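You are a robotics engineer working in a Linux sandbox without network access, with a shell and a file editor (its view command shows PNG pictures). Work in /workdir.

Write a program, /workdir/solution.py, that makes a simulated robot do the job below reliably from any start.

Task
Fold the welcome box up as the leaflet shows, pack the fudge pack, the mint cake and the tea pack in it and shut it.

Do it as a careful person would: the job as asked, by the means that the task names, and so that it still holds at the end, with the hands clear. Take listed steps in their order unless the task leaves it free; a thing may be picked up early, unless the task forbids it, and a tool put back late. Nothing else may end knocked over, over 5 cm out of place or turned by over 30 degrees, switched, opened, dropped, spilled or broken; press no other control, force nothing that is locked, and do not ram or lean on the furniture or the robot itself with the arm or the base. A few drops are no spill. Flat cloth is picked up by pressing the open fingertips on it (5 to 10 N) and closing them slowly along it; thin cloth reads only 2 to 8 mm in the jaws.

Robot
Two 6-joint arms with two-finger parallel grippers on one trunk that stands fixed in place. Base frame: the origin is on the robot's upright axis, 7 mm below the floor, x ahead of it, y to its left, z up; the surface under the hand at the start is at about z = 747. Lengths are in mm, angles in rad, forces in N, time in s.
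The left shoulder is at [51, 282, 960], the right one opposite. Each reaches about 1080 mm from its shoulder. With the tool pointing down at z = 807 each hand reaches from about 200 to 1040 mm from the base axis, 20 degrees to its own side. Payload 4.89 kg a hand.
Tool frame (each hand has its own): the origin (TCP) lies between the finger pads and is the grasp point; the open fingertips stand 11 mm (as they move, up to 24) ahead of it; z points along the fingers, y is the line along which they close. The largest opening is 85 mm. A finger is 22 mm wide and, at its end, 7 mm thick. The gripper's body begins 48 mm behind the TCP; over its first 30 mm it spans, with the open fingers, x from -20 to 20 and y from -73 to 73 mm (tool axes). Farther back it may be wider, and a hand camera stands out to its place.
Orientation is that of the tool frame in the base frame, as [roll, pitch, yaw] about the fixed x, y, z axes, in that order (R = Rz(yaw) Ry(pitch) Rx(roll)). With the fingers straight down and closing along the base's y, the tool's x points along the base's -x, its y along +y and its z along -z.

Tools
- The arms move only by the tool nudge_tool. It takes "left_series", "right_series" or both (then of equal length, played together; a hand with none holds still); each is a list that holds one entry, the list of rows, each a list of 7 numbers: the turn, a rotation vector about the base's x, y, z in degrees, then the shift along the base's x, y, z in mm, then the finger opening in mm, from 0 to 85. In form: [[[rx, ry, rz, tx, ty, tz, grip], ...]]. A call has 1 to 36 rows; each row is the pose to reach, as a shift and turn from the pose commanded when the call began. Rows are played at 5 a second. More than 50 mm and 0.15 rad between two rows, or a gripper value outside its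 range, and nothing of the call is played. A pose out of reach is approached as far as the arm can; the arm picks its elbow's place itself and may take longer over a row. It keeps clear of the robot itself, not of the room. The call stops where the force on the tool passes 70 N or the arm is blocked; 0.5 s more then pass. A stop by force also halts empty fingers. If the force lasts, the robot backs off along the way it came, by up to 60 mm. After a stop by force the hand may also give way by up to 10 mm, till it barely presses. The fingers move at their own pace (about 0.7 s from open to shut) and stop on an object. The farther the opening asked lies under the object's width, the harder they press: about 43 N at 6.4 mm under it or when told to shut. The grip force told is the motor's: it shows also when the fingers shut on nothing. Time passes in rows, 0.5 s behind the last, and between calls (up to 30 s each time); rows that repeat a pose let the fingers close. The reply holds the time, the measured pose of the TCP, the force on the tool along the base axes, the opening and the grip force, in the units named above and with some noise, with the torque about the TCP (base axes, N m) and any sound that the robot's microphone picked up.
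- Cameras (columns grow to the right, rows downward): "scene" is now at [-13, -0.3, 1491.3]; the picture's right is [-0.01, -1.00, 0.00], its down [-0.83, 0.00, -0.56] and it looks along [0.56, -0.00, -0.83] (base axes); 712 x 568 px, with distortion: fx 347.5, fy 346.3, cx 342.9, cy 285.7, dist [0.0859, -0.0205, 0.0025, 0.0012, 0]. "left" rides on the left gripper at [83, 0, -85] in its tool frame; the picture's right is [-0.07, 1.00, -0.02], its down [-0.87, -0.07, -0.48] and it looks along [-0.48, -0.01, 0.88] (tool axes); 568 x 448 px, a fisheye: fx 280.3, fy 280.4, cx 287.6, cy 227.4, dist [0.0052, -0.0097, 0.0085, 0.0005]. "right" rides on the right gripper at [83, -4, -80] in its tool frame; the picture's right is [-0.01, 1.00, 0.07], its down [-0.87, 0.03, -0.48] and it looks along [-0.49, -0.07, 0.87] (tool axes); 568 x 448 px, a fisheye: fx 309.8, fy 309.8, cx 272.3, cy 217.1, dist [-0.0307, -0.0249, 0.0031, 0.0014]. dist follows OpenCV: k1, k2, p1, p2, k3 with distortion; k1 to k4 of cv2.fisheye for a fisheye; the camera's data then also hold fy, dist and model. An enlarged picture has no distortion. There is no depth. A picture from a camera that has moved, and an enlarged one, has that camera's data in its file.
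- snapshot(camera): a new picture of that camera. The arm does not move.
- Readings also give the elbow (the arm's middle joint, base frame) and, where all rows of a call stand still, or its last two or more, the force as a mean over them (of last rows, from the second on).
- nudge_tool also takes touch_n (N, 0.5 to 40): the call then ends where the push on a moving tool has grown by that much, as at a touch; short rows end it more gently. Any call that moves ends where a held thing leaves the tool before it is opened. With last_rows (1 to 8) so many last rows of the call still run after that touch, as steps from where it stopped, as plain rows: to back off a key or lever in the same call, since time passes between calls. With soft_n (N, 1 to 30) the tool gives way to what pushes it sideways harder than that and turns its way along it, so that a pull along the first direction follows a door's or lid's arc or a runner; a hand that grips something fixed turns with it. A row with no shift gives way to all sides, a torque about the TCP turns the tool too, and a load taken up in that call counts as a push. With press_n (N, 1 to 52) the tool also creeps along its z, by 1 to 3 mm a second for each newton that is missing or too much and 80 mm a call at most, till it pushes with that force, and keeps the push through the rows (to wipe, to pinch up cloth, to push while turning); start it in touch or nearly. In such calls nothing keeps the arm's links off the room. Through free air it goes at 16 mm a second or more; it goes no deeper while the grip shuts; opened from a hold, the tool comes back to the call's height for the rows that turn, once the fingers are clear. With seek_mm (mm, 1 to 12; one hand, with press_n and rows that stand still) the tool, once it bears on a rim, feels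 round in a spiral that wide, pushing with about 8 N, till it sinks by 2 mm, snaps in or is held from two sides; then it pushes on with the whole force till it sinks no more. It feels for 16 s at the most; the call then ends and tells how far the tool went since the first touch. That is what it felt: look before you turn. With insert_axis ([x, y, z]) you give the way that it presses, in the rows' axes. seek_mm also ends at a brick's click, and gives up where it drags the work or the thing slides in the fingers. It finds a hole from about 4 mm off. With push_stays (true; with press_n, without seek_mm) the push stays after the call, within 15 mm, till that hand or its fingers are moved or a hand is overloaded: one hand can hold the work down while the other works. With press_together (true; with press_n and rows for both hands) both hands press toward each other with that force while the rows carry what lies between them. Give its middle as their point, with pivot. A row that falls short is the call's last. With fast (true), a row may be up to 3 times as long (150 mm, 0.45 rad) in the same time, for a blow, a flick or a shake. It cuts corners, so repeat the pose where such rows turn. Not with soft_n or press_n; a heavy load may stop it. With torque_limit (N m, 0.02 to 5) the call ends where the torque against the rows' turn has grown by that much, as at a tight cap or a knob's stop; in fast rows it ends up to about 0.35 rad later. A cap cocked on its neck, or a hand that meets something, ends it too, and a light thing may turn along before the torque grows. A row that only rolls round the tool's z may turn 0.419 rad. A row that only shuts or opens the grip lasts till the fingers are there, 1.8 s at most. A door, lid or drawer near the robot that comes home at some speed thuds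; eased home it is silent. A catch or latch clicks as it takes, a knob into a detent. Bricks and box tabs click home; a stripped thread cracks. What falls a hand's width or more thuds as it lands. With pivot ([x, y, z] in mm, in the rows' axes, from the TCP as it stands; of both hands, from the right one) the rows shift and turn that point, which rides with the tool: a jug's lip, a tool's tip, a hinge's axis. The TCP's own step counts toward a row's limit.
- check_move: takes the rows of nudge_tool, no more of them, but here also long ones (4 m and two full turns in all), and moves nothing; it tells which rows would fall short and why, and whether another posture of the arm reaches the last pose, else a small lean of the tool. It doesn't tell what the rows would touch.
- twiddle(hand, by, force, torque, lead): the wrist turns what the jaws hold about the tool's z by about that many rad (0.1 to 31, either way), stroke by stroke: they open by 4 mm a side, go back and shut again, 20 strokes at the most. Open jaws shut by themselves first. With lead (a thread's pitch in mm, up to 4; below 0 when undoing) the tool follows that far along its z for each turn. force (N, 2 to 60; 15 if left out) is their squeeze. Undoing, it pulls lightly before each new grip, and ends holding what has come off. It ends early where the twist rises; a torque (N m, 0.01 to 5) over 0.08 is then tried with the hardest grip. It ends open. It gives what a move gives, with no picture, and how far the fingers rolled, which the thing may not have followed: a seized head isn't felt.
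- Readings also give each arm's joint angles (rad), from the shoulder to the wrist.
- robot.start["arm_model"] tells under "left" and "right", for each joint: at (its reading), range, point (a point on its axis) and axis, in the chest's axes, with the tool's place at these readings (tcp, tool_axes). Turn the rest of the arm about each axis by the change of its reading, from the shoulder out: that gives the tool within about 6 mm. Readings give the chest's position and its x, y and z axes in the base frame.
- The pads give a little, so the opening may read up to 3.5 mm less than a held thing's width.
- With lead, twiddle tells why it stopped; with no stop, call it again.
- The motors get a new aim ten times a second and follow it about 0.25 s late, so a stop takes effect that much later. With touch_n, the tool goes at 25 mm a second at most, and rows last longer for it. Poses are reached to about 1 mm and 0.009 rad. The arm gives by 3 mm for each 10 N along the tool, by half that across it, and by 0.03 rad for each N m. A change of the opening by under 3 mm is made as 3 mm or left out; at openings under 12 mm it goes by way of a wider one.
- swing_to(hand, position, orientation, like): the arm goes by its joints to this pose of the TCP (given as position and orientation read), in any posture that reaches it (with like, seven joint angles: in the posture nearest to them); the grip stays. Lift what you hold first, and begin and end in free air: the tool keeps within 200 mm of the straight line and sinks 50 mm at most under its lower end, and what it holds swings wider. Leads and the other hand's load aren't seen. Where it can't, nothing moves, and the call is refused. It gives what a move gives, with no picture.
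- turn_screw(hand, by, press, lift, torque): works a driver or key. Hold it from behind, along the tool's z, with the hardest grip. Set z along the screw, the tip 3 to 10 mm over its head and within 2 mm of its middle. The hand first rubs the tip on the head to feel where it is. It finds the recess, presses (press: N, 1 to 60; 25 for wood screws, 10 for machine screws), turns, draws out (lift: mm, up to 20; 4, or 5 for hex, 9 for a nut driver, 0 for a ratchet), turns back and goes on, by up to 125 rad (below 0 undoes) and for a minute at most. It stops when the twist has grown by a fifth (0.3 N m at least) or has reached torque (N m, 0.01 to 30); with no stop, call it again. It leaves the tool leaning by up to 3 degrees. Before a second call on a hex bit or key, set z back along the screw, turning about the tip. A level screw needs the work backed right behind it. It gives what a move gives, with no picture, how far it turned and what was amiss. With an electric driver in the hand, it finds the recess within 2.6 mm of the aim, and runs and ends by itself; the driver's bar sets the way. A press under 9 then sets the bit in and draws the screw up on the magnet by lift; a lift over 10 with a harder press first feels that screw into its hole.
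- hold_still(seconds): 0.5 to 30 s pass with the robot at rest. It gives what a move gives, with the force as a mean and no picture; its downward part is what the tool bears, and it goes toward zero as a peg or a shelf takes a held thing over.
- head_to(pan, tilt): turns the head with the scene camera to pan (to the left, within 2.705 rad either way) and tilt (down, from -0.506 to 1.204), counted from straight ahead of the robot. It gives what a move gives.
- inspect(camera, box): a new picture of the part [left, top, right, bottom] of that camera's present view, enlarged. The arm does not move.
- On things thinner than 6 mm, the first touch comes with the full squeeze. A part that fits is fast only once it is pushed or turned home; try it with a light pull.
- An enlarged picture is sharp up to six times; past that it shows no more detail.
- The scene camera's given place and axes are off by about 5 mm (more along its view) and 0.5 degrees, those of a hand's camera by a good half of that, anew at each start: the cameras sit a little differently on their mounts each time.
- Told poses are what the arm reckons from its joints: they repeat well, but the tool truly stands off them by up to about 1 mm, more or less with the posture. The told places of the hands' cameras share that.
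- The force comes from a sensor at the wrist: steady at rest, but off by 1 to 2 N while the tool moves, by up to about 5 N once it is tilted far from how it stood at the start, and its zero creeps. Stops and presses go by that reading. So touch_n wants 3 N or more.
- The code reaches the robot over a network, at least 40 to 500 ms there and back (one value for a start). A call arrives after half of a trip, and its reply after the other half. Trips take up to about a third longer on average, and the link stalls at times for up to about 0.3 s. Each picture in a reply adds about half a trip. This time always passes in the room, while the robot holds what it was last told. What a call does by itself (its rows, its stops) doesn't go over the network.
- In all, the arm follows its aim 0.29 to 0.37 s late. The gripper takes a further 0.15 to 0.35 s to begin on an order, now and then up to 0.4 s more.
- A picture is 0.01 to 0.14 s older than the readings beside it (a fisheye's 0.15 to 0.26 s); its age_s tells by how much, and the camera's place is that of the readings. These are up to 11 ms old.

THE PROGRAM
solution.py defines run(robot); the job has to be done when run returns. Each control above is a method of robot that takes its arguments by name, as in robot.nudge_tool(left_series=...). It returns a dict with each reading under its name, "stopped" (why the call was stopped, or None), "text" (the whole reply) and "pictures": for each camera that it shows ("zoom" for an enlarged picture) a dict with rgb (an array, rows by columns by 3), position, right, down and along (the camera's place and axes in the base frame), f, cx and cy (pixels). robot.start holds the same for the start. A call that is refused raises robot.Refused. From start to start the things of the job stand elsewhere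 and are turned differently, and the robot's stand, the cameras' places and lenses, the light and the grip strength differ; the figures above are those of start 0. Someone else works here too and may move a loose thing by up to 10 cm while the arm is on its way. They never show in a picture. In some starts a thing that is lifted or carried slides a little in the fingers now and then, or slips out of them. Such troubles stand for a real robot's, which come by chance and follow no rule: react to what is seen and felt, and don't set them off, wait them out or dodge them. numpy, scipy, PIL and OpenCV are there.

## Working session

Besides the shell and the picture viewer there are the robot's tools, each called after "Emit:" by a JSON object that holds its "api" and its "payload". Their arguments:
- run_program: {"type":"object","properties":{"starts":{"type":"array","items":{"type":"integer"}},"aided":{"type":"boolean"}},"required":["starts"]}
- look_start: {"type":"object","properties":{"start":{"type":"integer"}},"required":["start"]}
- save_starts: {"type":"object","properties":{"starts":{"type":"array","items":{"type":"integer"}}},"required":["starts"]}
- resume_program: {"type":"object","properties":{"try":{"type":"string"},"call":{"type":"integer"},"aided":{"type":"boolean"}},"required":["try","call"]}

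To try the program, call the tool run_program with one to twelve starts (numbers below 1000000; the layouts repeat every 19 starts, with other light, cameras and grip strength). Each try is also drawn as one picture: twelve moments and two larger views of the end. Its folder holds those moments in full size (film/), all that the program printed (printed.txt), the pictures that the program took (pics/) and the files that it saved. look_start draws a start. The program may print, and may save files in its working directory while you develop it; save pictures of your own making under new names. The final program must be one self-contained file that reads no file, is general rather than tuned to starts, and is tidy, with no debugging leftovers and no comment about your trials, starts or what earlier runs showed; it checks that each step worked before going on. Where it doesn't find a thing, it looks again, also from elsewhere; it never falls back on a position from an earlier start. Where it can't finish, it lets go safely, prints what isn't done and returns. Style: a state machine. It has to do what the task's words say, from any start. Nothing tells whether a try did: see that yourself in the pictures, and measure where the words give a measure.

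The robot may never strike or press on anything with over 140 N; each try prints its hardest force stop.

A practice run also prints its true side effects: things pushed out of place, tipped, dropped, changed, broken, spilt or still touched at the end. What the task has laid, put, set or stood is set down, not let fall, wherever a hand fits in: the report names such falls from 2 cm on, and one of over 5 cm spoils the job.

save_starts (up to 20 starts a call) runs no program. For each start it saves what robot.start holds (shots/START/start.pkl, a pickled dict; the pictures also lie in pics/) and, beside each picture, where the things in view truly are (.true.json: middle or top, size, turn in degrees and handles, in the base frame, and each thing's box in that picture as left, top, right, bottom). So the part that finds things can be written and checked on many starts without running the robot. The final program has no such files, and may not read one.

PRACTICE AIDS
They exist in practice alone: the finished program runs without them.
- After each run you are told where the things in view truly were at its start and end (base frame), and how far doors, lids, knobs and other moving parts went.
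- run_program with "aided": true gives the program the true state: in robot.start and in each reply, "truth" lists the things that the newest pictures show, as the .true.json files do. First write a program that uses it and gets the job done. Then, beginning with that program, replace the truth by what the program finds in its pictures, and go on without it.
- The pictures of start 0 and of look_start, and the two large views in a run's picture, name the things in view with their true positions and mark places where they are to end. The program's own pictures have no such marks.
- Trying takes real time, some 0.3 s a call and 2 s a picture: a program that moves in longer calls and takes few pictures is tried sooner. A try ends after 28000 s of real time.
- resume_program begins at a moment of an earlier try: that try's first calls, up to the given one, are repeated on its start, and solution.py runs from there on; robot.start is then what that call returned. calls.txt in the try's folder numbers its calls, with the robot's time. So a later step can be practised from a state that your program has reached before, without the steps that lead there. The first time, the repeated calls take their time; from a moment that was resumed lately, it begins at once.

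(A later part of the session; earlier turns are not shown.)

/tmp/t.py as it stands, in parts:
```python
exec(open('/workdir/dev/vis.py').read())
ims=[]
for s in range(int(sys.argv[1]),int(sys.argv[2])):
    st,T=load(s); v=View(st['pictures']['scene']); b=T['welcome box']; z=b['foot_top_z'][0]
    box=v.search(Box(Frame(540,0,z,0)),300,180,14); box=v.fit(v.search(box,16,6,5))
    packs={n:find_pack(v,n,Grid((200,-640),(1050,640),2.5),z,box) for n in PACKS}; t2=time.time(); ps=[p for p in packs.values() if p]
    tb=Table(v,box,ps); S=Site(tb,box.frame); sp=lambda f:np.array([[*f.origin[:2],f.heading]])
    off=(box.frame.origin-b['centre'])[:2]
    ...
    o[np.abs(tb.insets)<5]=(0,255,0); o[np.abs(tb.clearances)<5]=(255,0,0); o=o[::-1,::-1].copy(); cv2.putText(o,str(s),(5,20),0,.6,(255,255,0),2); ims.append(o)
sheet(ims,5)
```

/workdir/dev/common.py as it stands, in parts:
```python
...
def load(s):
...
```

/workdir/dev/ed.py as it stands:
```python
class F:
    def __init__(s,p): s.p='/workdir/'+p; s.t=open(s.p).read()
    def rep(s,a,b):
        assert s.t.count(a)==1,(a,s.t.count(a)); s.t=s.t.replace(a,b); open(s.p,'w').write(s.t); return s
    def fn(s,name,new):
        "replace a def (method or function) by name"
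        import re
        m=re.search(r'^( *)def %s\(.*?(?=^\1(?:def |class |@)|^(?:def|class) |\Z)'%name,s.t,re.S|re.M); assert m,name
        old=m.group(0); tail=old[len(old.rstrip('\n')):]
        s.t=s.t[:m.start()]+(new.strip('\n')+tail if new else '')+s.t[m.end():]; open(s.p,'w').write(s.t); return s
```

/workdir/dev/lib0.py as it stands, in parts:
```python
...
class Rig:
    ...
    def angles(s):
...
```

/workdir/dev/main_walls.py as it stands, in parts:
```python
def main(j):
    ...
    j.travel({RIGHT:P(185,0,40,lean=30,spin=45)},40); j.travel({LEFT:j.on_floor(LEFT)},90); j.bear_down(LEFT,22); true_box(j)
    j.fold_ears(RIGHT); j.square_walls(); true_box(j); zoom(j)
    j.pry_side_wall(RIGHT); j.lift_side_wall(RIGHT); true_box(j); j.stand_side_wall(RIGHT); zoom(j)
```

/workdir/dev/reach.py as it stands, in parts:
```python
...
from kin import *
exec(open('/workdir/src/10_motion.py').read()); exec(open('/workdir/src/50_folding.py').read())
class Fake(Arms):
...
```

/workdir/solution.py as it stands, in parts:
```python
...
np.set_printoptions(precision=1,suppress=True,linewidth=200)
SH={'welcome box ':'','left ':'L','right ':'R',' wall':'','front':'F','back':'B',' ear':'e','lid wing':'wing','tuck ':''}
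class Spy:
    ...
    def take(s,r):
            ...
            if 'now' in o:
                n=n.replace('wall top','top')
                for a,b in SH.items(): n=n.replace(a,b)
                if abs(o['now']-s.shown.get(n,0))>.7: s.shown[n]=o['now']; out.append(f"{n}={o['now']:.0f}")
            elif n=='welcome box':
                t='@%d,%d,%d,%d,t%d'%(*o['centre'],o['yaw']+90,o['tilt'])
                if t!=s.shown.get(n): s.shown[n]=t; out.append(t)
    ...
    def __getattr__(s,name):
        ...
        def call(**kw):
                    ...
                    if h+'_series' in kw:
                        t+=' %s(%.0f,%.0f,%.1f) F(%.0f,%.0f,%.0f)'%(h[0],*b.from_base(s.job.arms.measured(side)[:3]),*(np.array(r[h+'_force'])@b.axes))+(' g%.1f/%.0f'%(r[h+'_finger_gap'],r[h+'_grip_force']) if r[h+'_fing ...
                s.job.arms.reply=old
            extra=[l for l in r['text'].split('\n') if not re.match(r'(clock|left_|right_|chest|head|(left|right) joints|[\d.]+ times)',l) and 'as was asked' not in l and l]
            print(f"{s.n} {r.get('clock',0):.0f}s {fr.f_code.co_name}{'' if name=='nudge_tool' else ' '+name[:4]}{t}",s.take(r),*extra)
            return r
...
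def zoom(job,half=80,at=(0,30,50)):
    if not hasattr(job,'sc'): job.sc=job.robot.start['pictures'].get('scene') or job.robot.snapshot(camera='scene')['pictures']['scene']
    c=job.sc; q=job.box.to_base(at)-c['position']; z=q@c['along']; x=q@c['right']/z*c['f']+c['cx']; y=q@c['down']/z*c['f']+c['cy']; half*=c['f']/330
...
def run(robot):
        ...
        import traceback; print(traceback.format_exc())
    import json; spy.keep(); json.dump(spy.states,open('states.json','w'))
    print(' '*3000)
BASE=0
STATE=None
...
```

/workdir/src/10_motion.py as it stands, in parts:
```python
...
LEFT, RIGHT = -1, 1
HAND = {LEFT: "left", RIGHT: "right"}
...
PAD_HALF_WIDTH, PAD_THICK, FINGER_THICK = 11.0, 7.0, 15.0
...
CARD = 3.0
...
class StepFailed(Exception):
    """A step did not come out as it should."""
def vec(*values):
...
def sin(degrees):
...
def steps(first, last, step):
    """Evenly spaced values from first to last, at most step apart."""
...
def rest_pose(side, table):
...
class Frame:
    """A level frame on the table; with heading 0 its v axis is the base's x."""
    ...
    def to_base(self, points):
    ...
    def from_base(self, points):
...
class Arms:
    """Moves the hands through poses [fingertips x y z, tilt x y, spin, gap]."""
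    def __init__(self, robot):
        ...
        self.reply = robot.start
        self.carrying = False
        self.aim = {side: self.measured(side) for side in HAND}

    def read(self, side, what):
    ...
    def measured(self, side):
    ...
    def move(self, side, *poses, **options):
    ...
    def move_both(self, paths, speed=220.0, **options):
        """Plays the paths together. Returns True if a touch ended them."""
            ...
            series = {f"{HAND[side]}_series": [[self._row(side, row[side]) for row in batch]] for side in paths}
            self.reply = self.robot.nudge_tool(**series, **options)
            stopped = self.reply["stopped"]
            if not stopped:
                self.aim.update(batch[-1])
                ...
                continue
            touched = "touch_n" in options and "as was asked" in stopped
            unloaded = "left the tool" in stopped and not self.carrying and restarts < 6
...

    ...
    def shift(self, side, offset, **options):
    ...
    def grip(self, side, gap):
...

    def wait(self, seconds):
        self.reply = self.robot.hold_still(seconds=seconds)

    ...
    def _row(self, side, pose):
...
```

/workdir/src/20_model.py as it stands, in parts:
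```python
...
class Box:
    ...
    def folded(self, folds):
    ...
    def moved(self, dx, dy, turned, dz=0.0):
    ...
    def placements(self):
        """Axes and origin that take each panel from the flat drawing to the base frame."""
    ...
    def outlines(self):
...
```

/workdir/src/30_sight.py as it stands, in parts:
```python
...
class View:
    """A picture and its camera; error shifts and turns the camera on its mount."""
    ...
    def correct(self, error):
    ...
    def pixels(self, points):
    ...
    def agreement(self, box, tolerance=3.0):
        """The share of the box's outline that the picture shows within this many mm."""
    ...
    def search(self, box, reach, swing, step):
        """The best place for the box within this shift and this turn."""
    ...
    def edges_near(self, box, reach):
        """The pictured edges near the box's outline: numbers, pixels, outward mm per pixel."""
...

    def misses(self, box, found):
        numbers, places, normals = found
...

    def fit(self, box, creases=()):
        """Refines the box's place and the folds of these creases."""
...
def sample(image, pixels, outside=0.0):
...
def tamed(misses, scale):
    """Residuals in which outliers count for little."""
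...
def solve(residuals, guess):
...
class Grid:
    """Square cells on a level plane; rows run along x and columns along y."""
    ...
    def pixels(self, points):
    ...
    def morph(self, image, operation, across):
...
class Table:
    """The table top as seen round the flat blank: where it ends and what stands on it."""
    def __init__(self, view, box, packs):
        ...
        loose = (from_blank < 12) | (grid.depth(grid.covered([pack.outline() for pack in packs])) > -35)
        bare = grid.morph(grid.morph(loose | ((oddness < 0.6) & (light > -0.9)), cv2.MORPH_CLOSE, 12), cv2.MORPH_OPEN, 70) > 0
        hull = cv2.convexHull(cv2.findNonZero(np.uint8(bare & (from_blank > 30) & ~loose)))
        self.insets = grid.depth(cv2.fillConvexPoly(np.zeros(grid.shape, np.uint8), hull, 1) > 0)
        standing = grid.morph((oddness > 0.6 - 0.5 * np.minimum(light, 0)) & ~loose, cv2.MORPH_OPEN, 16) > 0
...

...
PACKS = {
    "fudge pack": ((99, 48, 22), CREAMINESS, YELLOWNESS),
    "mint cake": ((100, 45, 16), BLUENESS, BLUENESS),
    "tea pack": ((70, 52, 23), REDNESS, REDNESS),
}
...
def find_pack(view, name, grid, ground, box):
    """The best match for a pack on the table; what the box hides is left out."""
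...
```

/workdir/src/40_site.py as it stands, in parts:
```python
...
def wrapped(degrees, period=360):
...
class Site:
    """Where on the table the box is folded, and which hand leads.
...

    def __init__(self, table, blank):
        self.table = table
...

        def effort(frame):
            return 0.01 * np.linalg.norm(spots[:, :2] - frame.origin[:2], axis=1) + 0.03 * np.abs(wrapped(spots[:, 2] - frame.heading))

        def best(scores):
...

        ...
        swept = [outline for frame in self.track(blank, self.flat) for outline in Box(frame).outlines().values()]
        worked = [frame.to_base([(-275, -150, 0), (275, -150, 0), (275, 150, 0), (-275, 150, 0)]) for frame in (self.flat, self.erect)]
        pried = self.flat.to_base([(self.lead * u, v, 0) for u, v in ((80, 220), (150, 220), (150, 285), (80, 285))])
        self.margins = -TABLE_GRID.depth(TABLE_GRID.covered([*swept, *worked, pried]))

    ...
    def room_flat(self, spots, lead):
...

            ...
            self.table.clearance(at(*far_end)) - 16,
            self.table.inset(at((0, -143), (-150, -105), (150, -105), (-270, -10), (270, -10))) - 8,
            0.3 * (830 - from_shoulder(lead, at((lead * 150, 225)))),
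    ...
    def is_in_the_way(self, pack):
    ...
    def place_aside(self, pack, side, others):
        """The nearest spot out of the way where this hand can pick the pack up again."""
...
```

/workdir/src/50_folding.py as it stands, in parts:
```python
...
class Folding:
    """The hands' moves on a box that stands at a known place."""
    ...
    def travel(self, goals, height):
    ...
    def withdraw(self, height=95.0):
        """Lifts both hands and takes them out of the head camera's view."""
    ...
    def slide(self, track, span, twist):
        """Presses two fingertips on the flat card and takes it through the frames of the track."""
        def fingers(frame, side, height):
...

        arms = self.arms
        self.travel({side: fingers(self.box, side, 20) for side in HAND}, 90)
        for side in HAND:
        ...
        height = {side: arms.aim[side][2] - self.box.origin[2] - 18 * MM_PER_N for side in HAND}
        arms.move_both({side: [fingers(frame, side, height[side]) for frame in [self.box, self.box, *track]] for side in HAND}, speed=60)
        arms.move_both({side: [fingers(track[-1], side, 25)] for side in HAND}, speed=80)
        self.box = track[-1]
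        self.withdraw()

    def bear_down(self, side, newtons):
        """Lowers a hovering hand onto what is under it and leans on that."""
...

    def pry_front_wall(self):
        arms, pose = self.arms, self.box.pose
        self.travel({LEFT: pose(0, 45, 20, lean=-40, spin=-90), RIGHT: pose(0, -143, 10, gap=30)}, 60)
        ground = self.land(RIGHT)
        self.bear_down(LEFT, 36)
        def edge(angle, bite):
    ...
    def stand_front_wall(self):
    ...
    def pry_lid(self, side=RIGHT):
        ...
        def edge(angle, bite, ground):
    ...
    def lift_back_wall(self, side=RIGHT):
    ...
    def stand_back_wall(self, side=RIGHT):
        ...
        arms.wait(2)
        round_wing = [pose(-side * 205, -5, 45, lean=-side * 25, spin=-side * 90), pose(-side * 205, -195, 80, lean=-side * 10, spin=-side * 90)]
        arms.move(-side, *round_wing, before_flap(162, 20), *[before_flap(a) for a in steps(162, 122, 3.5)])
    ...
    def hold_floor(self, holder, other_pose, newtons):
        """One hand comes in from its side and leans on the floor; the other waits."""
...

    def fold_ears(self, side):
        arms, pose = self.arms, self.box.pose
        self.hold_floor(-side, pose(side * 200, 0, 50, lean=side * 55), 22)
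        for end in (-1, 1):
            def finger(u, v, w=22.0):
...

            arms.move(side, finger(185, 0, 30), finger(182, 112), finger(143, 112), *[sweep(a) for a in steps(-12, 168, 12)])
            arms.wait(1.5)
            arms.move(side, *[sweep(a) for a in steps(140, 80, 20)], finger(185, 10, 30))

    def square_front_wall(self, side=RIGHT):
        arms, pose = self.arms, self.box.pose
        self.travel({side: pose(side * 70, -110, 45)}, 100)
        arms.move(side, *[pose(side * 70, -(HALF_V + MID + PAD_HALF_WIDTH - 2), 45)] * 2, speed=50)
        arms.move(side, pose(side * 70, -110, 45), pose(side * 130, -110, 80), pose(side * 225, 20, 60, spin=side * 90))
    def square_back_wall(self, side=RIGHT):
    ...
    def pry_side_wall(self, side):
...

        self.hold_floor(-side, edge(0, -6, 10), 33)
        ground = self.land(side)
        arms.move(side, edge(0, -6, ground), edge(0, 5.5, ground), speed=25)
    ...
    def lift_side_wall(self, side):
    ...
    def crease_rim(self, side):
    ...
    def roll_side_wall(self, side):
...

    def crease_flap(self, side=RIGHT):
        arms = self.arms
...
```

View /tmp/a.png

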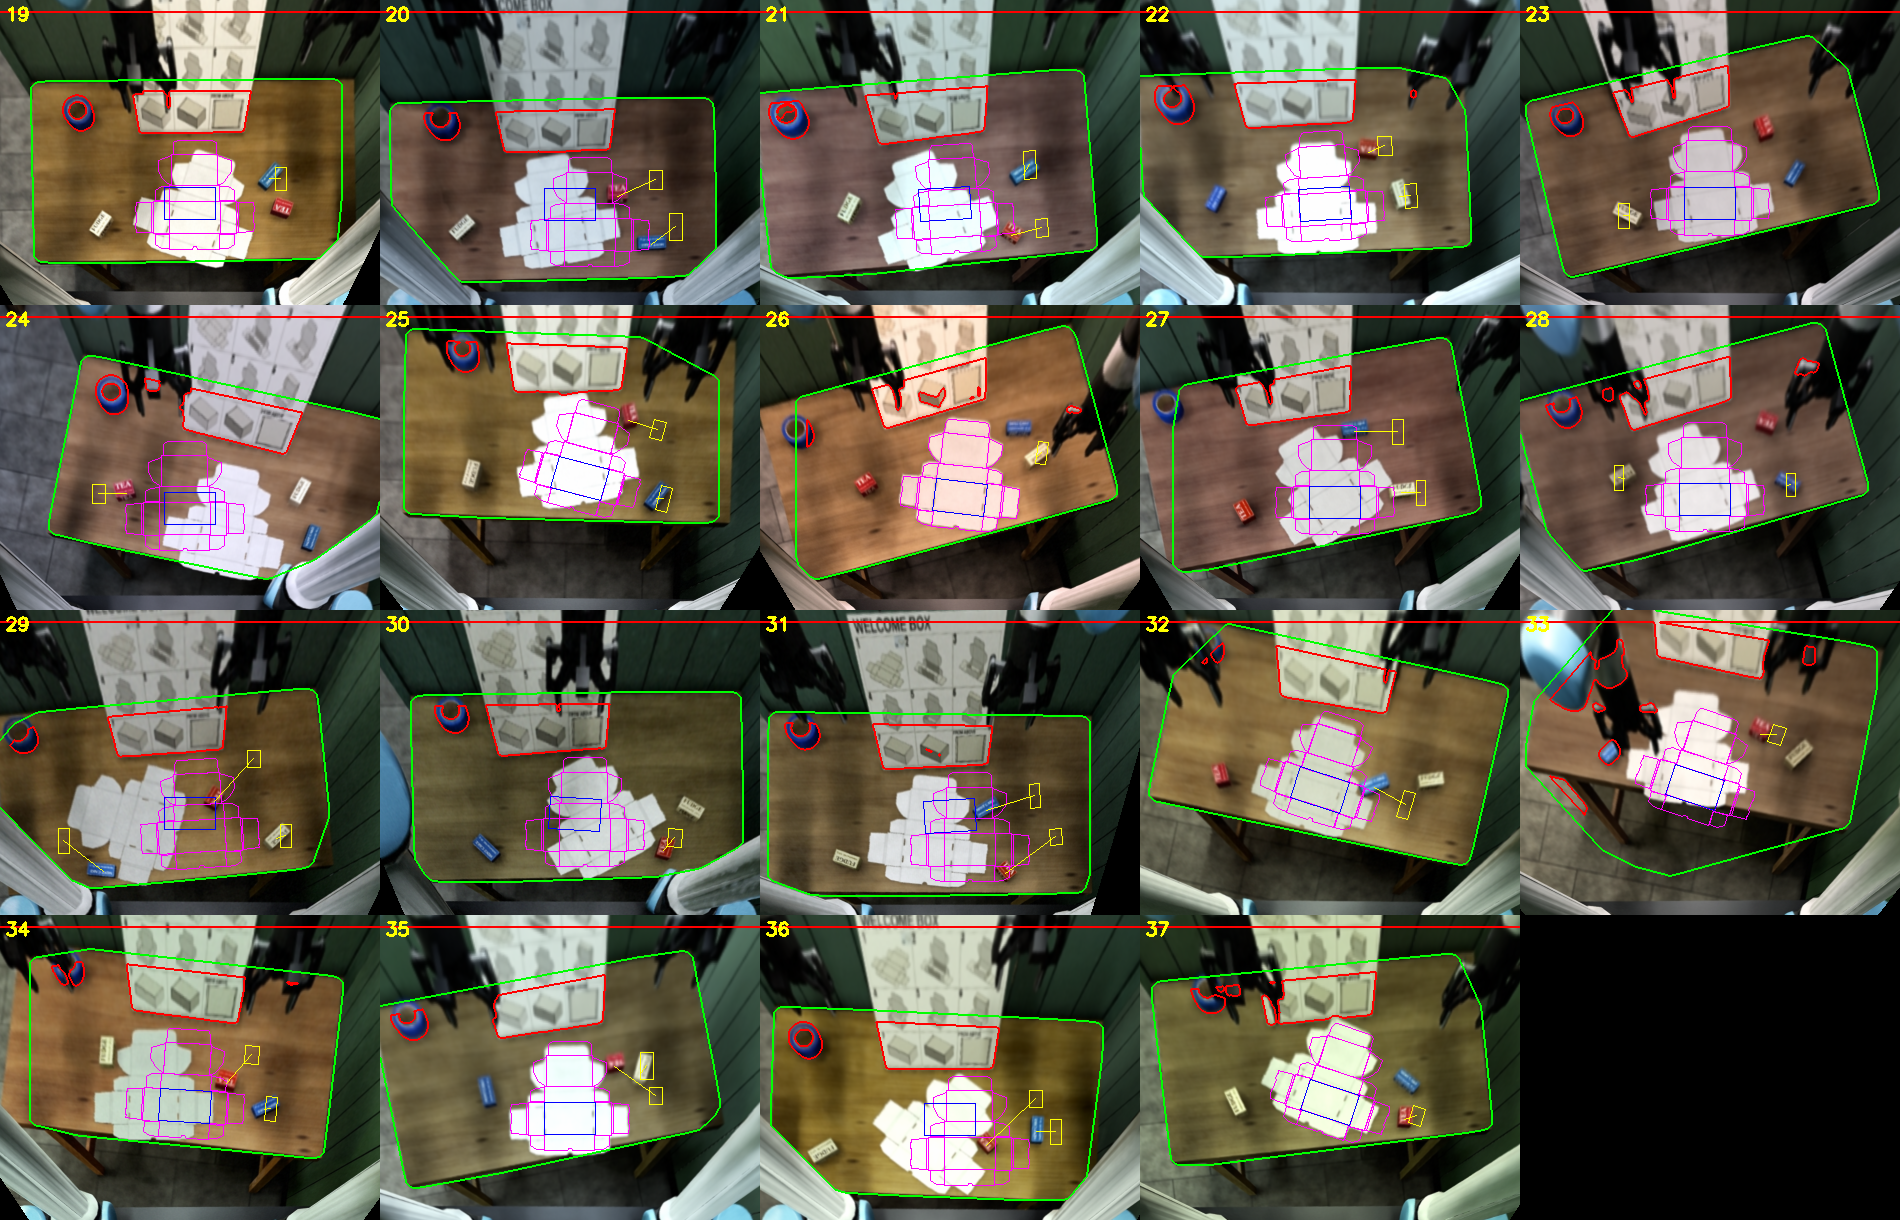

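```bash
cd /workdir && python3 - <<'E'
import sys; sys.path.insert(0,'dev')
from ed import F
f=F('src/30_sight.py')
a=f.t.index("        bare = grid.morph(grid.morph(loose"); b=f.t.index("        self.insets = ")
f.rep(f.t[a:b],'''        even = grid.morph(light, cv2.MORPH_GRADIENT, 8) < 0.16
        patches, count = ndimage.label(grid.morph(even & (oddness < 0.7) & (light > -1.1) & ~loose, cv2.MORPH_OPEN, 44))
        wooden = [number for number in range(1, count + 1)
                  if np.median(oddness[patches == number]) < 0.35 and np.median(light[patches == number]) > -0.55]
        hull = cv2.convexHull(cv2.findNonZero(np.uint8(np.isin(patches, wooden))))
''')
f.rep("hull, 1) > 0)","hull, 1) > 0) + 8")
f.rep('''    def misses(self''','''    def cut_edge(self, box, name, angles):
        """The fold at which a standing panel's brown top edge shows against the white card."""
        def darkness(angle):
            axes, origin = box.folded({name: angle}).placements()[name]
            spots = self.pixels(top @ axes[:, :2].T + origin)
            across = np.gradient(spots, axis=0)[:, ::-1] * (1, -1)
            across *= 3.6 * self.picture["f"] / np.linalg.norm(origin - self.eye) / np.linalg.norm(across, axis=1, keepdims=True)
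            left, middle, right = (sample(blurred, spots + across * k) for k in (-1, 0, 1))
            return np.clip(np.minimum(left, right) - middle, -0.2, 1.2).mean()

        points, outward = BORDERS[name]
        top = points[outward[:, 1] * np.sign(points[:, 1]) > 0.8]
        blurred = cv2.GaussianBlur(self.white, (0, 0), 1.0)
        scores = np.array([darkness(angle) for angle in angles])
        near = (scores > 0.8 * scores.max()) & (np.abs(angles - angles[scores.argmax()]) < 6)
        return float(angles[near].mean()) if scores.max() > 0.15 else None

    def misses(self''')
f.t=f.t.rstrip('\n')+'''


class Eyes:
    """Takes pictures and keeps what is known about how the cameras sit."""

    def __init__(self, robot):
        self.robot = robot
        self.errors = {camera: np.zeros(6) for camera in ("scene", "left", "right")}
        self.wide = None

    def snapshot(self, camera="scene"):
        view = View(self.robot.snapshot(camera=camera)["pictures"][camera], self.errors[camera])
        if camera == "scene":
            self.wide = view
        return view

    def close_up(self, boxes):
        """An enlarged picture that holds all of these boxes."""
        spots = self.wide.pixels(np.concatenate([outline for box in boxes for outline in box.outlines().values()]))
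        size = np.array(self.wide.white.shape[::-1])
        half = size * min(((np.ptp(spots, axis=0) / 2 + 14) / size).max(), 0.5)
        middle = np.clip((spots.min(axis=0) + spots.max(axis=0)) / 2, half, size - half)
        reply = self.robot.inspect(camera="scene", box=[int(edge) for edge in (*middle - half, *middle + half)])
        return View(reply["pictures"]["zoom"], self.errors["scene"])

    def calibrate(self, views, blank):
        """Finds the blank's place and the cameras' errors that fit all (camera, view) pairs."""
        spread = np.concatenate([np.repeat((6.0, 0.5) if camera == "scene" else (3.0, 0.3), 3) for camera in self.errors])

        def applied(x):
            self.errors = dict(zip(self.errors, (x[3:] * spread).reshape(-1, 6)))
            for camera, view in views:
                view.correct(self.errors[camera])
            return blank.moved(*x[:3])

        def residuals(x):
            box = applied(x)
            misses = np.concatenate([view.misses(box, edges) for (_, view), edges in zip(views, found)])
            return np.append(tamed(misses, reach / 3) / 2.5, x[3:])

        change = np.zeros(3 + len(spread))
        applied(change)
        found = [view.edges_near(view.fit(view.search(blank, 24, 3, 6)), 6) for _, view in views]
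        for reach in (30, 5, 3, 2):
            change = solve(residuals, change)
            found = [view.edges_near(applied(change), min(reach, 5)) for _, view in views]
        return applied(change)
'''
open(f.p,'w').write(f.t)
f=F('src/40_site.py')
f.rep('''        worked = [frame.to_base([(-275, -150, 0), (275, -150, 0), (275, 150, 0), (-275, 150, 0)]) for frame in (self.flat, self.erect)]
''','''        worked = self.erect.to_base([(-262, -135, 0), (262, -135, 0), (262, 135, 0), (-262, 135, 0)])
''').rep("[*swept, *worked, pried]","[*swept, worked, pried]").rep("(270, -10))) - 8,","(270, -10))),")
f.rep("def __init__(self, table, blank):","def __init__(self, table, blank, packs):")
f.rep('''            return 0.01 * np.linalg.norm(spots[:, :2] - frame.origin[:2], axis=1) + 0.03 * np.abs(wrapped(spots[:, 2] - frame.heading))
''','''            crowding = sum(np.linalg.norm(spots[:, :2] - pack.frame.origin[:2], axis=1) < 330 for pack in packs)
            way, turned = np.linalg.norm(spots[:, :2] - frame.origin[:2], axis=1), np.abs(wrapped(spots[:, 2] - frame.heading))
            return 0.01 * way + 0.03 * turned + 0.5 * crowding
''')
f=F('src/50_folding.py')
f.rep("arms.move(side, finger(185, 0, 30), finger(182, 112), finger(143, 112),","arms.move(side, finger(185, 0, 40), finger(182, 112, 40), finger(152, 112, 36), finger(143, 112),").rep("finger(185, 10, 30))","finger(150, 10, 36), finger(185, 10, 40))")
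f.rep("pose(-side * 205, -5, 45, lean=-side * 25, spin","pose(-side * 205, -5, 45, lean=-side * 14, spin")
f=F('src/10_motion.py')
f.rep('''            stopped = self.reply["stopped"]
''','''            stopped = self.reply["stopped"] or ("out of reach" in self.reply["text"] and "a pose is out of reach")
''')
f.rep('''    def wait(self''','''    def can_reach(self, side, poses):
        rows = [self._row(side, pose) for pose in poses]
        return "every row is in reach" in self.robot.check_move(**{f"{HAND[side]}_series": [rows]})["text"]

    def wait(self''')
E
cat > src/55_packing.py <<'E'


class Packing:
    """One hand's moves with a pack, which it holds across its width."""

    PITCH, ROOM = 12.0, 22.0

    def __init__(self, arms, eyes, box, side, pack):
        self.arms, self.eyes, self.box, self.side, self.pack = arms, eyes, box, side, pack
        self.pitch = self.PITCH
        self.tips = 12.0 if pack.name == "tea pack" else 6.5

    def at(self, frame, lift, u=0.0, v=0.0, gap=None):
        return frame.pose(u, v, self.tips + lift, pitch=self.pitch, gap=self.arms.aim[self.side][6] if gap is None else gap)

    def viewpoint(self, frame):
        return frame.pose(0, 55, 95, pitch=min(self.pitch, 0), gap=self.pack.width + self.ROOM)

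    def can_reach(self):
        frame = self.pack.frame
        return self.arms.can_reach(self.side, [self.viewpoint(frame), self.at(frame, 50), self.at(frame, 0)])

    def choose_grasp(self):
        """Leans the hand along the pack if that is the only way to reach it."""
        frame = self.pack.frame
        for self.pitch, heading in [(pitch, heading) for pitch in (self.PITCH, -10, 28, -28)
                                    for heading in (frame.heading, wrapped(frame.heading + 180)) if abs(heading) < 135]:
            self.pack.frame = Frame(*frame.origin, heading)
            if self.can_reach():
                self.tips += PAD_HALF_WIDTH * (abs(sin(self.pitch)) - sin(self.PITCH))
                return
        raise StepFailed(f"the {self.pack.name} is out of reach")

    def look_closely(self):
        for _ in range(3):
            rough = self.pack.frame
            self.arms.move(self.side, self.viewpoint(rough))
            grid = Grid(rough.origin[:2] - 190, rough.origin[:2] + 190, 1.25)
            pack = find_pack(self.eyes.snapshot(HAND[self.side]), self.pack.name, grid, rough.origin[2], self.box)
            if pack is None:
                break
            pack.frame = Frame(*pack.frame.origin, rough.heading + wrapped(pack.frame.heading - rough.heading, 180))
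            self.pack = pack
            if np.linalg.norm(pack.frame.origin - rough.origin) < 14 and abs(pack.frame.heading - rough.heading) < 12:
                return
        raise StepFailed(f"the {self.pack.name} is not where it was seen")

    def take(self):
        arms, side = self.arms, self.side
        self.look_closely()
        frame, width = self.pack.frame, self.pack.width
        arms.move(side, self.at(frame, 50, gap=width + self.ROOM), self.at(frame, 28, gap=width + self.ROOM))
        if arms.move(side, self.at(frame, 0), touch_n=5) and frame.from_base(arms.aim[side][:3])[2] > self.tips + 3:
            raise StepFailed(f"a finger met something beside the {self.pack.name}")
        for gap in np.arange(width - 3.5, width - 18, -3.2):
            held = arms.grip(side, gap)
            if arms.read(side, "grip_force") > 13:
                self.pack.width, arms.carrying = held + 2, True
                return
        raise StepFailed(f"the jaws found no {self.pack.name}")

    def carry(self, *poses):
        self.arms.move(self.side, *poses, speed=150)
        if self.arms.read(self.side, "grip_force") < 4:
            raise StepFailed(f"the {self.pack.name} slipped out")

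    def set_down(self, frame, floor, u=0.0, v=0.0):
        arms, side = self.arms, self.side
        arms.move(side, self.at(frame, floor - 5, u, v), touch_n=4)
        arms.carrying = False
        arms.grip(side, self.pack.width + 7)
        arms.move(side, self.at(frame, floor + 38, u, v))

    def put_aside(self, spot):
        self.choose_grasp()
        self.take()
        self.carry(self.at(self.pack.frame, 35), self.at(spot, 35), self.at(spot, 14))
        self.set_down(spot, 0)

    def put_in_box(self, slot):
        """Lays the pack in the middle, or near it and then slides it to the left or right wall."""
        arms, side, frame = self.arms, self.side, self.box.frame
        self.take()
        self.eyes.snapshot(HAND[side])
        u, width = slot * 26 or 3, self.pack.width
        self.carry(self.at(self.pack.frame, 35), self.at(frame, 35, side * 250, -10))
        self.eyes.snapshot(HAND[side])
        self.carry(self.at(frame, 35, side * 170), self.at(frame, 82, side * 145), self.at(frame, 82, u), self.at(frame, 74, u))
        self.set_down(frame, CARD, u, 1)
        if slot:
            beside = u - slot * (width / 2 + 22)
            arms.move(side, *[self.at(frame, 40, beside, gap=0)] * 4, self.at(frame, 3.5, beside, gap=0))
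            arms.move(side, self.at(frame, 3.5, slot * (72 - width)), speed=40)
            arms.move(side, self.at(frame, 8))
        arms.move(side, self.at(frame, 95, v=-5))
E
cat > src/60_job.py <<'E'


USUAL_TABLE_HEIGHT, HEAD_TILT = 745.0, 0.92
SLOTS = {"fudge pack": LEFT, "mint cake": RIGHT, "tea pack": 0}
LID_CREASES = ("lid", "flap", "left wing", "right wing")


class Job:
    """The state machine.

    Each state looks at the work. If its step is done it names the next state;
    if not, it does the step and is entered again, so that the result is checked.
    """

    # state: (what it is for, how often it may act)
    STATES = {
        "find_blank": ("finding the box blank", 3),
        "choose_site": ("finding the packs", 3),
        "clear_site": ("moving the packs out of the way", 8),
        "place_blank": ("laying the blank straight", 6),
        "raise_front": ("folding the front wall up", 4),
        "raise_back": ("folding the back wall up", 4),
        "place_box": ("bringing the box within reach", 3),
        "fold_ears": ("folding the ears in", 5),
        "square_walls": ("setting the walls upright", 3),
        "roll_sides": ("rolling the side walls over", 6),
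        "fill_box": ("packing the fudge pack, the mint cake and the tea pack", 9),
        "crease_flap": ("folding the tuck flap", 3),
        "shut_lid": ("shutting the lid", 4),
    }

    def __init__(self, robot):
        self.robot = robot
        self.arms = Arms(robot)
        self.eyes = Eyes(robot)
        self.box = self.site = self.view = self.view_taken_after = None
        self.packed = []

    def run(self, state="find_blank"):
        while state != "done":
            self.acts_left = self.STATES[state][1]
            following = None
            while following is None:
                try:
                    following = getattr(self, state)()
                except (StepFailed, self.robot.Refused) as trouble:
                    print(f"Trouble with {self.STATES[state][0]}: {trouble}")
                    self.let_go()
                if following is None and self.acts_left == 0:
                    names = list(self.STATES)
                    print("Not done:", "; ".join(self.STATES[name][0] for name in names[names.index(state):]))
                    return
                self.acts_left -= 1
            state = following
        print("The box is folded, packed and shut.")

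    @property
    def hands(self):
        return Folding(self.arms, self.box.frame)

    def let_go(self):
        self.arms.carrying = False
        if self.box is not None:
            self.hands.withdraw()

    def may_act(self):
        if self.acts_left == 0:
            raise StepFailed("it still is not right")

    def look(self, outcomes=({},), creases=()):
        """Finds the box again, folded as in one of these outcomes, and measures the creases."""
        def identify(boxes):
            likeliest = max(boxes, key=lambda box: self.view.agreement(box, 7))
            box = self.view.fit(self.view.search(likeliest, 12, 3, 4), creases)
            return box if self.view.agreement(box) > 0.7 else None

        boxes = [self.box.folded(folds) for folds in outcomes]
        if self.view_taken_after is not self.arms.reply:
            self.view, self.view_taken_after = self.eyes.close_up(boxes), self.arms.reply
        box = identify(boxes)
        if box is None:
            wide = self.eyes.snapshot()
            found = [wide.search(box, 150, 45, 10) for box in boxes[::len(boxes) // 12 + 1]]
            frame = wide.search(max(found, key=lambda box: wide.agreement(box, 9)), 12, 4, 4).frame
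            boxes = [Box(frame, box.folds) for box in boxes]
            self.view = self.eyes.close_up(boxes)
            box = identify(boxes)
        if box is None:
            raise StepFailed("the box does not look as it should")
        self.box = box
        return box.folds

    def standing_fold(self, name):
        """How far the front wall or an ear is folded; 0 unless it is seen to stand."""
        fold = self.view.cut_edge(self.box, name, steps(55, 125, 1))
        if fold is not None:
            self.box = self.box.folded({name: fold})
        return fold or 0.0

    def glances(self):
        """Pictures of the table: straight ahead first, then to both sides."""
        yield self.eyes.snapshot()
        for pan in (0.35, -0.35):
            self.robot.head_to(pan=pan, tilt=HEAD_TILT)
            view = self.eyes.snapshot()
            self.robot.head_to(pan=0.0, tilt=HEAD_TILT)
            self.eyes.snapshot()
            yield view

    def find_packs(self, names):
        grid, packs = Grid((190, -680), (1100, 680), 2.5), {}
        for view in self.glances():
            for name in names:
                packs[name] = packs.get(name) or find_pack(view, name, grid, self.box.frame.origin[2], self.box)
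            if all(packs.values()):
                return list(packs.values())
        raise StepFailed("cannot see the " + " or the ".join(name for name in names if not packs[name]))

    def hand_for(self, pack):
        return RIGHT if self.site.erect.from_base(pack.frame.origin)[0] > 0 else LEFT

    def find_blank(self):
        arms, eyes = self.arms, self.eyes
        arms.move_both({side: [vec(*arms.aim[side][:2], USUAL_TABLE_HEIGHT + 310, *arms.aim[side][3:]),
                               rest_pose(side, USUAL_TABLE_HEIGHT)] for side in HAND})
        self.robot.head_to(pan=0.0, tilt=HEAD_TILT)
        for view in self.glances():
            blank = view.search(Box(Frame(540, 0, USUAL_TABLE_HEIGHT, 0)), 340, 180, 14)
            blank = view.fit(view.search(blank, 16, 6, 5))
            if view.agreement(blank, 9) > 0.7:
                break
        else:
            raise StepFailed("cannot see the blank")
        over, views, heights = Frame(*blank.frame.origin, 0), [], []
        for side in HAND:
            for way in (-side, side):
                arms.move(side, over.pose(way * 60, 30, 160, spin=way * 80))
                views.append((HAND[side], eyes.snapshot(HAND[side])))
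            arms.move(side, over.pose(0, 0, 40, spin=side * 60))
            if not arms.shift(side, (0, 0, -80), touch_n=4):
                raise StepFailed("cannot feel the table")
            heights.append(arms.measured(side)[2] - CARD)
            arms.move(side, over.pose(0, 0, 80, spin=side * 60), rest_pose(side, heights[-1]))
        view = eyes.snapshot()
        blank = view.fit(view.search(blank.moved(0, 0, 0, np.mean(heights) - USUAL_TABLE_HEIGHT), 24, 3, 6))
        views.append(("scene", eyes.close_up([blank])))
        self.box = eyes.calibrate(views, blank)
        if min(view.agreement(self.box) for _, view in views) < 0.55:
            raise StepFailed("the blank was moved")
        return "choose_site"

    def choose_site(self):
        packs = self.find_packs(PACKS)
        self.site = Site(Table(self.eyes.wide, self.box, packs), self.box.frame, packs)
        return "clear_site"

    def clear_site(self):
        packs = self.find_packs(PACKS)
        in_the_way = [pack for pack in packs if self.site.is_in_the_way(pack)]
        if not in_the_way:
            return "place_blank"
        self.may_act()
        self.put_aside(max(in_the_way, key=lambda pack: np.linalg.norm(pack.frame.origin - self.site.erect.origin)), packs)

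    def put_aside(self, pack, packs):
        side = self.hand_for(pack)
        spot = self.site.place_aside(pack, side, [other for other in packs if other is not pack])
        Packing(self.arms, self.eyes, self.box, side, pack).put_aside(spot)
        self.hands.withdraw()

    def is_at(self, goal, within):
        corners = [(-236, 0, 0), (236, 0, 0), (0, 308, 0)]
        return np.linalg.norm(self.box.frame.to_base(corners) - goal.to_base(corners), axis=1).max() < within

    def place_blank(self):
        self.look()
        frame = self.box.frame
        if self.is_at(self.site.flat, 9 if self.acts_left > 3 else 20):
            return "raise_front"
        self.may_act()
        track = [step for step in self.site.track(frame, self.site.flat) if abs(step.heading - frame.heading) < 75]
        self.hands.slide(track, 100, -(frame.heading + track[-1].heading) / 2)
        self.box = Box(Frame(*track[-1].origin, wrapped(track[-1].heading)))

    def raise_front(self):
        outcomes = [{"front": fold, "left front ear": ears, "right front ear": ears}
                    for fold, ears in ((0, 0), (10, 0), (20, 0), (32, 0), (45, 0), (60, 0), (85, -14))]
        fold = self.look(outcomes, ("front",))["front"]
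        if fold > 50 and self.standing_fold("front") > 80:
            return "raise_back"
        self.may_act()
        hands = self.hands
        hands.hold_for_front_wall()
        if fold < 11:
            hands.pry_front_wall()
        else:
            hands.bear_down(LEFT, 36)
        hands.stand_front_wall()
        hands.withdraw()

    def raise_back(self):
        low = [{"back": back, "lid": lid} for back, lid in ((0, 0), (0, 12), (8, 12), (15, 12), (22, 12), (30, 12), (45, 12), (60, 12))]
        high = [{"back": back, "lid": lean - back, "left back ear": -12, "right back ear": -12} for back in (78, 88, 98) for lean in range(68, 118, 4)]
        folds = self.look(low + high, ("back", "left back ear", "right back ear", *LID_CREASES))
        if folds["back"] > 78:
            return "place_box"
        self.may_act()
        hands, lead = self.hands, self.site.lead
        if folds["back"] < 12:
            hands.pry_lid(lead)
            hands.lift_back_wall(lead)
        hands.stand_back_wall(lead)

    def place_box(self):
        self.look(creases=("back", *LID_CREASES))
        if self.is_at(self.site.erect, 20):
            return "fold_ears"
        self.may_act()
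        self.hands.slide([self.site.erect], 205, 0)
        self.box = Box(self.site.erect, self.box.folds)

    def fold_ears(self):
        self.look([{"left back ear": left, "right back ear": right, "back": back}
                   for left in (-12, 90) for right in (-12, 90) for back in range(70, 98, 4)], ("back", *LID_CREASES))
        for side, hand in HAND.items():
            ends = [end for end, wall in ((-1, "front"), (1, "back")) if self.standing_fold("front") and self.standing_fold(f"{hand} {wall} ear") < 80]
            if ends:
                self.may_act()
                self.hands.fold_ears(side, ends)
                return None
        return "square_walls"

    def square_walls(self):
        back = self.look([{"back": back} for back in range(70, 102, 4)], ("back", *LID_CREASES))["back"]
        front = self.standing_fold("front")
        if min(front, back) > 85.5 or self.acts_left == 0:
            return "roll_sides"
        hands, lead = self.hands, self.site.lead
        hands.hold_floor(-lead, self.box.frame.pose(lead * 225, 20, 60, spin=lead * 90), 22)
        if front < 87:
            hands.square_front_wall(lead)
        if back < 87:
            hands.square_back_wall(lead)
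        hands.withdraw()

    def roll_sides(self):
        stages = ((0, 0, 0), (0, 1, 26), (29, 1, 26), (50, 25, 30), (55, 52, 40), (70, 55, 55), (90, 88, 92))
        for side in (RIGHT, LEFT):
            creases = [f"{HAND[side]} {panel}" for panel in ("outer", "rim", "inner")]
            folds = self.look([dict(zip(creases, stage)) for stage in stages], ("back", *LID_CREASES))
            outer, _, inner = (folds[name] for name in creases)
            if outer > 85:
                continue
            self.may_act()
            hands = self.hands
            hands.hold_floor(-side, self.box.frame.pose(side * 252, 0, 30, spin=side * 90), 33)
            if inner < 12:
                hands.pry_side_wall(side)
            if outer < 15:
                hands.lift_side_wall(side)
            hands.crease_rim(side)
            hands.roll_side_wall(side)
            hands.seat_rim(side)
            hands.withdraw()
            return None
        self.box = self.box.folded({"front": 90, "back": 90} | {name: 90 for name in PANELS if "ear" in name})
        return "fill_box"

    def fill_box(self):
        self.look(creases=LID_CREASES)
        missing = [name for name in SLOTS if name not in self.packed]
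        if not missing:
            return "crease_flap"
        self.may_act()
        packs = self.find_packs(missing)
        packing = Packing(self.arms, self.eyes, self.box, self.hand_for(packs[0]), packs[0])
        if packing.can_reach():
            packing.put_in_box(SLOTS[missing[0]])
            self.packed.append(missing[0])
            self.hands.withdraw()
        else:
            self.put_aside(packs[0], packs)

    def crease_flap(self):
        if self.look([{"flap": flap} for flap in range(0, 70, 10)], LID_CREASES)["flap"] > 30:
            return "shut_lid"
        self.may_act()
        self.hands.crease_flap(self.site.lead)
        self.hands.withdraw()

    def shut_lid(self):
        outcomes = [{}] + [{"lid": lid, "flap": flap, "left wing": wing, "right wing": wing}
                           for lid, flap, wing in ((25, 48, 55), (35, 48, 55), (45, 48, 88), (60, 60, 88), (75, 60, 88), (80, 98, 89), (90, 90, 89))]
        if self.look(outcomes, ("lid",))["lid"] > 86:
            return "done"
        self.may_act()
        hands, lead = self.hands, self.site.lead
        if self.box.folds["lid"] < 15:
            hands.fold_wings(lead)
            hands.tuck_flap(-lead)
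        hands.press_lid()


def run(robot):
    Job(robot).run()
E
python3 - <<'E'
import sys; sys.path.insert(0,'/workdir/dev')
from ed import F
f=F('src/50_folding.py')
f.rep('''    def pry_front_wall(self):
        arms, pose = self.arms, self.box.pose
        self.travel({LEFT: pose(0, 45, 20, lean=-40, spin=-90), RIGHT: pose(0, -143, 10, gap=30)}, 60)
''','''    def hold_for_front_wall(self):
        self.travel({LEFT: self.box.pose(0, 45, 20, lean=-40, spin=-90), RIGHT: self.box.pose(0, -143, 10, gap=30)}, 90)

    def pry_front_wall(self):
        arms, pose = self.arms, self.box.pose
''')
f.rep("def fold_ears(self, side):","def fold_ears(self, side, ends):").rep("for end in (-1, 1):","for end in ends:")
f.rep("finger(185, 10, 40))\n","finger(185, 10, 40))\n        self.withdraw()\n")
f.rep("        self.hold_floor(-side, edge(0, -6, 10), 33)\n","        arms.move(side, edge(0, -6, 10))\n")
f.rep("        self.travel({side: pose(side * 70, -110, 45)}, 100)\n","        arms.move(side, pose(side * 130, -110, 80), pose(side * 70, -110, 45))\n")
f.rep('''for frame in [self.box, self.box, *track]] for side in HAND}, speed=60)
        arms.move_both({side: [fingers(track[-1], side, 25)] for side in HAND}, speed=80)
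        self.box = track[-1]
        self.withdraw()
''','''for frame in [self.box, self.box, *track, beyond]] for side in HAND}, speed=60)
        arms.move_both({side: [fingers(beyond, side, 25)] for side in HAND}, speed=80)
        self.box = Frame(*beyond.origin, 0)
        self.withdraw()
''').rep('''        arms = self.arms
        self.travel({side: fingers(''','''        arms, way = self.arms, track[-1].origin - self.box.origin
        lag = np.clip(track[-1].heading - self.box.heading, -220 / span, 220 / span)
        beyond = Frame(*track[-1].origin + 2 * way / max(np.linalg.norm(way), 2), track[-1].heading + lag)
        self.travel({side: fingers(''')
E
cat > dev/hooks.py <<'E'


# ---------------- dev hooks
import sys,json,pickle,time,base64,zlib
np.set_printoptions(precision=1,suppress=True,linewidth=200)
SH={'welcome box ':'','left ':'L','right ':'R',' wall':'','front':'F','back':'B',' ear':'e','lid wing':'wing','tuck ':''}
def short(n):
    n=n.replace('wall top','rim')
    for a,b in SH.items(): n=n.replace(a,b)
    return n
class Spy:
    def __init__(s,robot):
        s._r=robot; s.start=robot.start; s.Refused=robot.Refused; s.n=BASE; s.job=None; s.T={}; s.A={}; s.shown={}; s.take(robot.start); s.states={}; s.pics=[]; s.state=''
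    def keep(s):
        j=s.job; fr=lambda f:[*map(float,f.origin),float(f.heading)]
        s.states[s.n]=dict(aim={k:v.tolist() for k,v in j.arms.aim.items()},box=j.box and fr(j.box.frame),folds=j.box and {k:float(v) for k,v in j.box.folds.items()},errors={k:v.tolist() for k,v in j.eyes.errors.items()},state=s.state,packed=list(getattr(j,'packed',[])),carrying=j.arms.carrying,site=j.site and [j.site.lead,fr(j.site.flat),fr(j.site.erect)],A=dict(s.A),T={k:v for k,v in s.T.items() if 'now' not in v})
    def take(s,r):
        out=[]
        for o in r.get('truth') or []:
            n=o['name']; s.T[n]=o
            if 'now' in o:
                n=short(n); s.A[n]=o['now']
                if abs(o['now']-s.shown.get(n,0))>1.5: s.shown[n]=o['now']; out.append(f"{n}={o['now']:.0f}")
            elif n in('welcome box',*PACKS):
                t=np.array([*o['centre'],o['yaw']+90*(n[0]=='w'),o['tilt']])
                if n in s.shown and np.abs(t-s.shown[n]).max()>2: out.append(n[0]+'@%d,%d,%d,%d,t%d'%tuple(t))
                if n not in s.shown or np.abs(t-s.shown[n]).max()>2: s.shown[n]=t
        return ' '.join(sorted(out))
    def __getattr__(s,name):
        f=getattr(s._r,name)
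        def call(**kw):
            s.keep(); r=f(**kw); s.n+=1; fr=sys._getframe(1)
            while fr.f_back and not isinstance(fr.f_locals.get('self'),(Job,Folding,Packing)): fr=fr.f_back
            t=''; b=s.job.box and s.job.box.frame
            if name in('nudge_tool','hold_still') and b is not None:
                old=s.job.arms.reply; s.job.arms.reply=r
                for side,h in HAND.items():
                    if h+'_series' in kw:
                        t+=' %s(%.0f,%.0f,%.1f) F(%.0f,%.0f,%.0f)'%(h[0],*b.from_base(s.job.arms.measured(side)[:3]),*(np.array(r[h+'_force'])@b.axes))+(' g%.1f/%.0f'%(r[h+'_finger_gap'],r[h+'_grip_force']) if r[h+'_finger_gap']>.5 and r[h+'_grip_force']>2 else '')
                s.job.arms.reply=old
            extra=[l[:170] for l in r['text'].split('\n') if not re.match(r'(clock|left_|right_|chest|head|taken|(left|right) joints|[\d.]+ times)',l) and 'as was asked' not in l and l]
            print(f"{s.n} {r.get('clock',0):.0f}s {fr.f_code.co_name}{'' if name=='nudge_tool' else ' '+name[:4]}{t}",s.take(r),*extra)
            if name in('snapshot','inspect'): s.pics.append((s.n,fr.f_code.co_name,kw['camera'] if name=='snapshot' else 'zoom',r['pictures']['zoom' if name=='inspect' else kw['camera']]))
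            return r
        return call
def report(j,what):
    s=j.robot; t=s.T.get('welcome box'); b=j.box
    if not t: print('#',s.n,what,b.frame.origin,'%.1f'%b.frame.heading,'a%.2f'%j.view.agreement(b) if j.view else '',*['%s%.0f'%(short(k),v) for k,v in b.folds.items() if k in('front','back','lid','flap')]); return
    e=b.frame.from_base(t['centre'])-(0,0,1.5)
    print('#',s.n,what,'err(%.1f,%.1f,%.1f) %.1f'%(*e,wrapped(t['yaw']+90-b.frame.heading)),'a%.2f'%j.view.agreement(b) if j.view else '',*['%s%.0f/%.0f'%(short(k),v,s.A.get(short(k),0)) for k,v in b.folds.items() if k in('back','lid','flap') and abs(v-s.A.get(short(k),0))>1.5])
def wrap(j):
    look,sf=j.look,j.standing_fold
    def l(*a,**k):
        t=time.process_time(); r=look(*a,**k); report(j,'%s %.1fs'%(j.robot.state,time.process_time()-t)); return r
    def s(name):
        r=sf(name); print('#   ',short(name),'%.0f/%.0f'%(r,j.robot.A.get(short(name),0))); return r
    j.look,j.standing_fold=l,s
    for n in Job.STATES:
        def f(n=n,g=getattr(j,n)):
            j.robot.state=n
            if n==STOP: raise KeyboardInterrupt
            r=g()
            if n=='find_blank': report(j,n); print('#',*j.eyes.errors.values())
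            if n=='choose_site': print('# site',j.site.lead,j.site.flat.origin,j.site.flat.heading,j.site.erect.origin,j.site.erect.heading); np.savez_compressed('site.npz',*[a.astype('int16') for a in(j.site.margins,j.site.table.insets,j.site.table.clearances)])
            return r
        setattr(j,n,f)
STOP=None
def run(robot):
    try:
        spy=Spy(robot); job=Job(spy); spy.job=job; wrap(job)
        if STATE:
            job.arms.aim={int(k):np.array(v) for k,v in STATE['aim'].items()}; job.arms.carrying=STATE['carrying']; spy.A.update(STATE['A']); spy.shown.update(STATE['A']); spy.T=STATE['T']|spy.T
            job.box=Box(Frame(*STATE['box']),STATE['folds']); job.eyes.errors={k:np.array(v) for k,v in STATE['errors'].items()}; job.packed=STATE['packed']
            if STATE['site']:
                S=job.site=Site.__new__(Site); S.lead=STATE['site'][0]; S.flat,S.erect=[Frame(*f) for f in STATE['site'][1:]]; S.table=Table.__new__(Table)
                import io; S.margins,S.table.insets,S.table.clearances=[a.astype('float32') for a in np.load(io.BytesIO(base64.b64decode(MAPS))).values()]
            job.eyes.snapshot()
        main(job)
    except KeyboardInterrupt: pass
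    except Exception:
        import traceback; print(traceback.format_exc())
    spy.keep(); json.dump(spy.states,open('states.json','w')); pickle.dump([(n,w,c,{**p,'rgb':cv2.imencode('.png',np.asarray(p['rgb']))[1]}) for n,w,c,p in spy.pics],open('views.pkl','wb'))
    print(' '*3000)
E
cat > dev/build.sh <<'E'
cd /workdir
python3 - "$@" <<'P' > /tmp/state.py
import sys,json,glob,base64,os,re
if len(sys.argv)>2:
    d=glob.glob(f'runs/{sys.argv[1]}')[0]
    print('BASE=%s\nSTATE=%r'%(sys.argv[2],json.load(open(d+'/states.json'))[sys.argv[2]]))
    if os.path.exists(d+'/site.npz'): print('MAPS=%r'%base64.b64encode(open(d+'/site.npz','rb').read()))
    else: print(*re.findall(r'^MAPS=.*',open(d+'/solution.py').read(),re.M))
else: print('BASE=0\nSTATE=None')
P
cat src/*.py dev/hooks.py /tmp/state.py dev/main.py > solution.py; python3 -m py_compile solution.py; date
E
cat > dev/main.py <<'E'
STOP='raise_back'
def main(j): j.run(STATE['state'] if STATE else 'find_blank')
E
sed -i 's/Site(tb,box.frame)/Site(tb,box.frame,ps)/; s/^sheet(ims,5)/sheet([cv2.resize(i,None,fx=.6,fy=.6,interpolation=3) for i in ims],8)/' /tmp/t.py; python3 /tmp/t.py 0 38 | grep -E -- '--|\[-?[0-8]\.'; sh dev/build.sh
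```

```text
12 2 4 3 1 [400 -80   0] [10.] [530  20   3] [8.6]
17 14 8 6 1 [ 385 -100    0] [10.] [520   0   0] [6.9]
31 6 2 1 1 [390 -80   0] [10.] [525   0   3] [6.9]
33 8 -- 3 1 [ 695 -200  -18] [8.2] [ 690 -200  -18] [9.3]
36 15 2 2 1 [395 -80   0] [10.] [530   0   0] [8.7]
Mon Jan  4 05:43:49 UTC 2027
```

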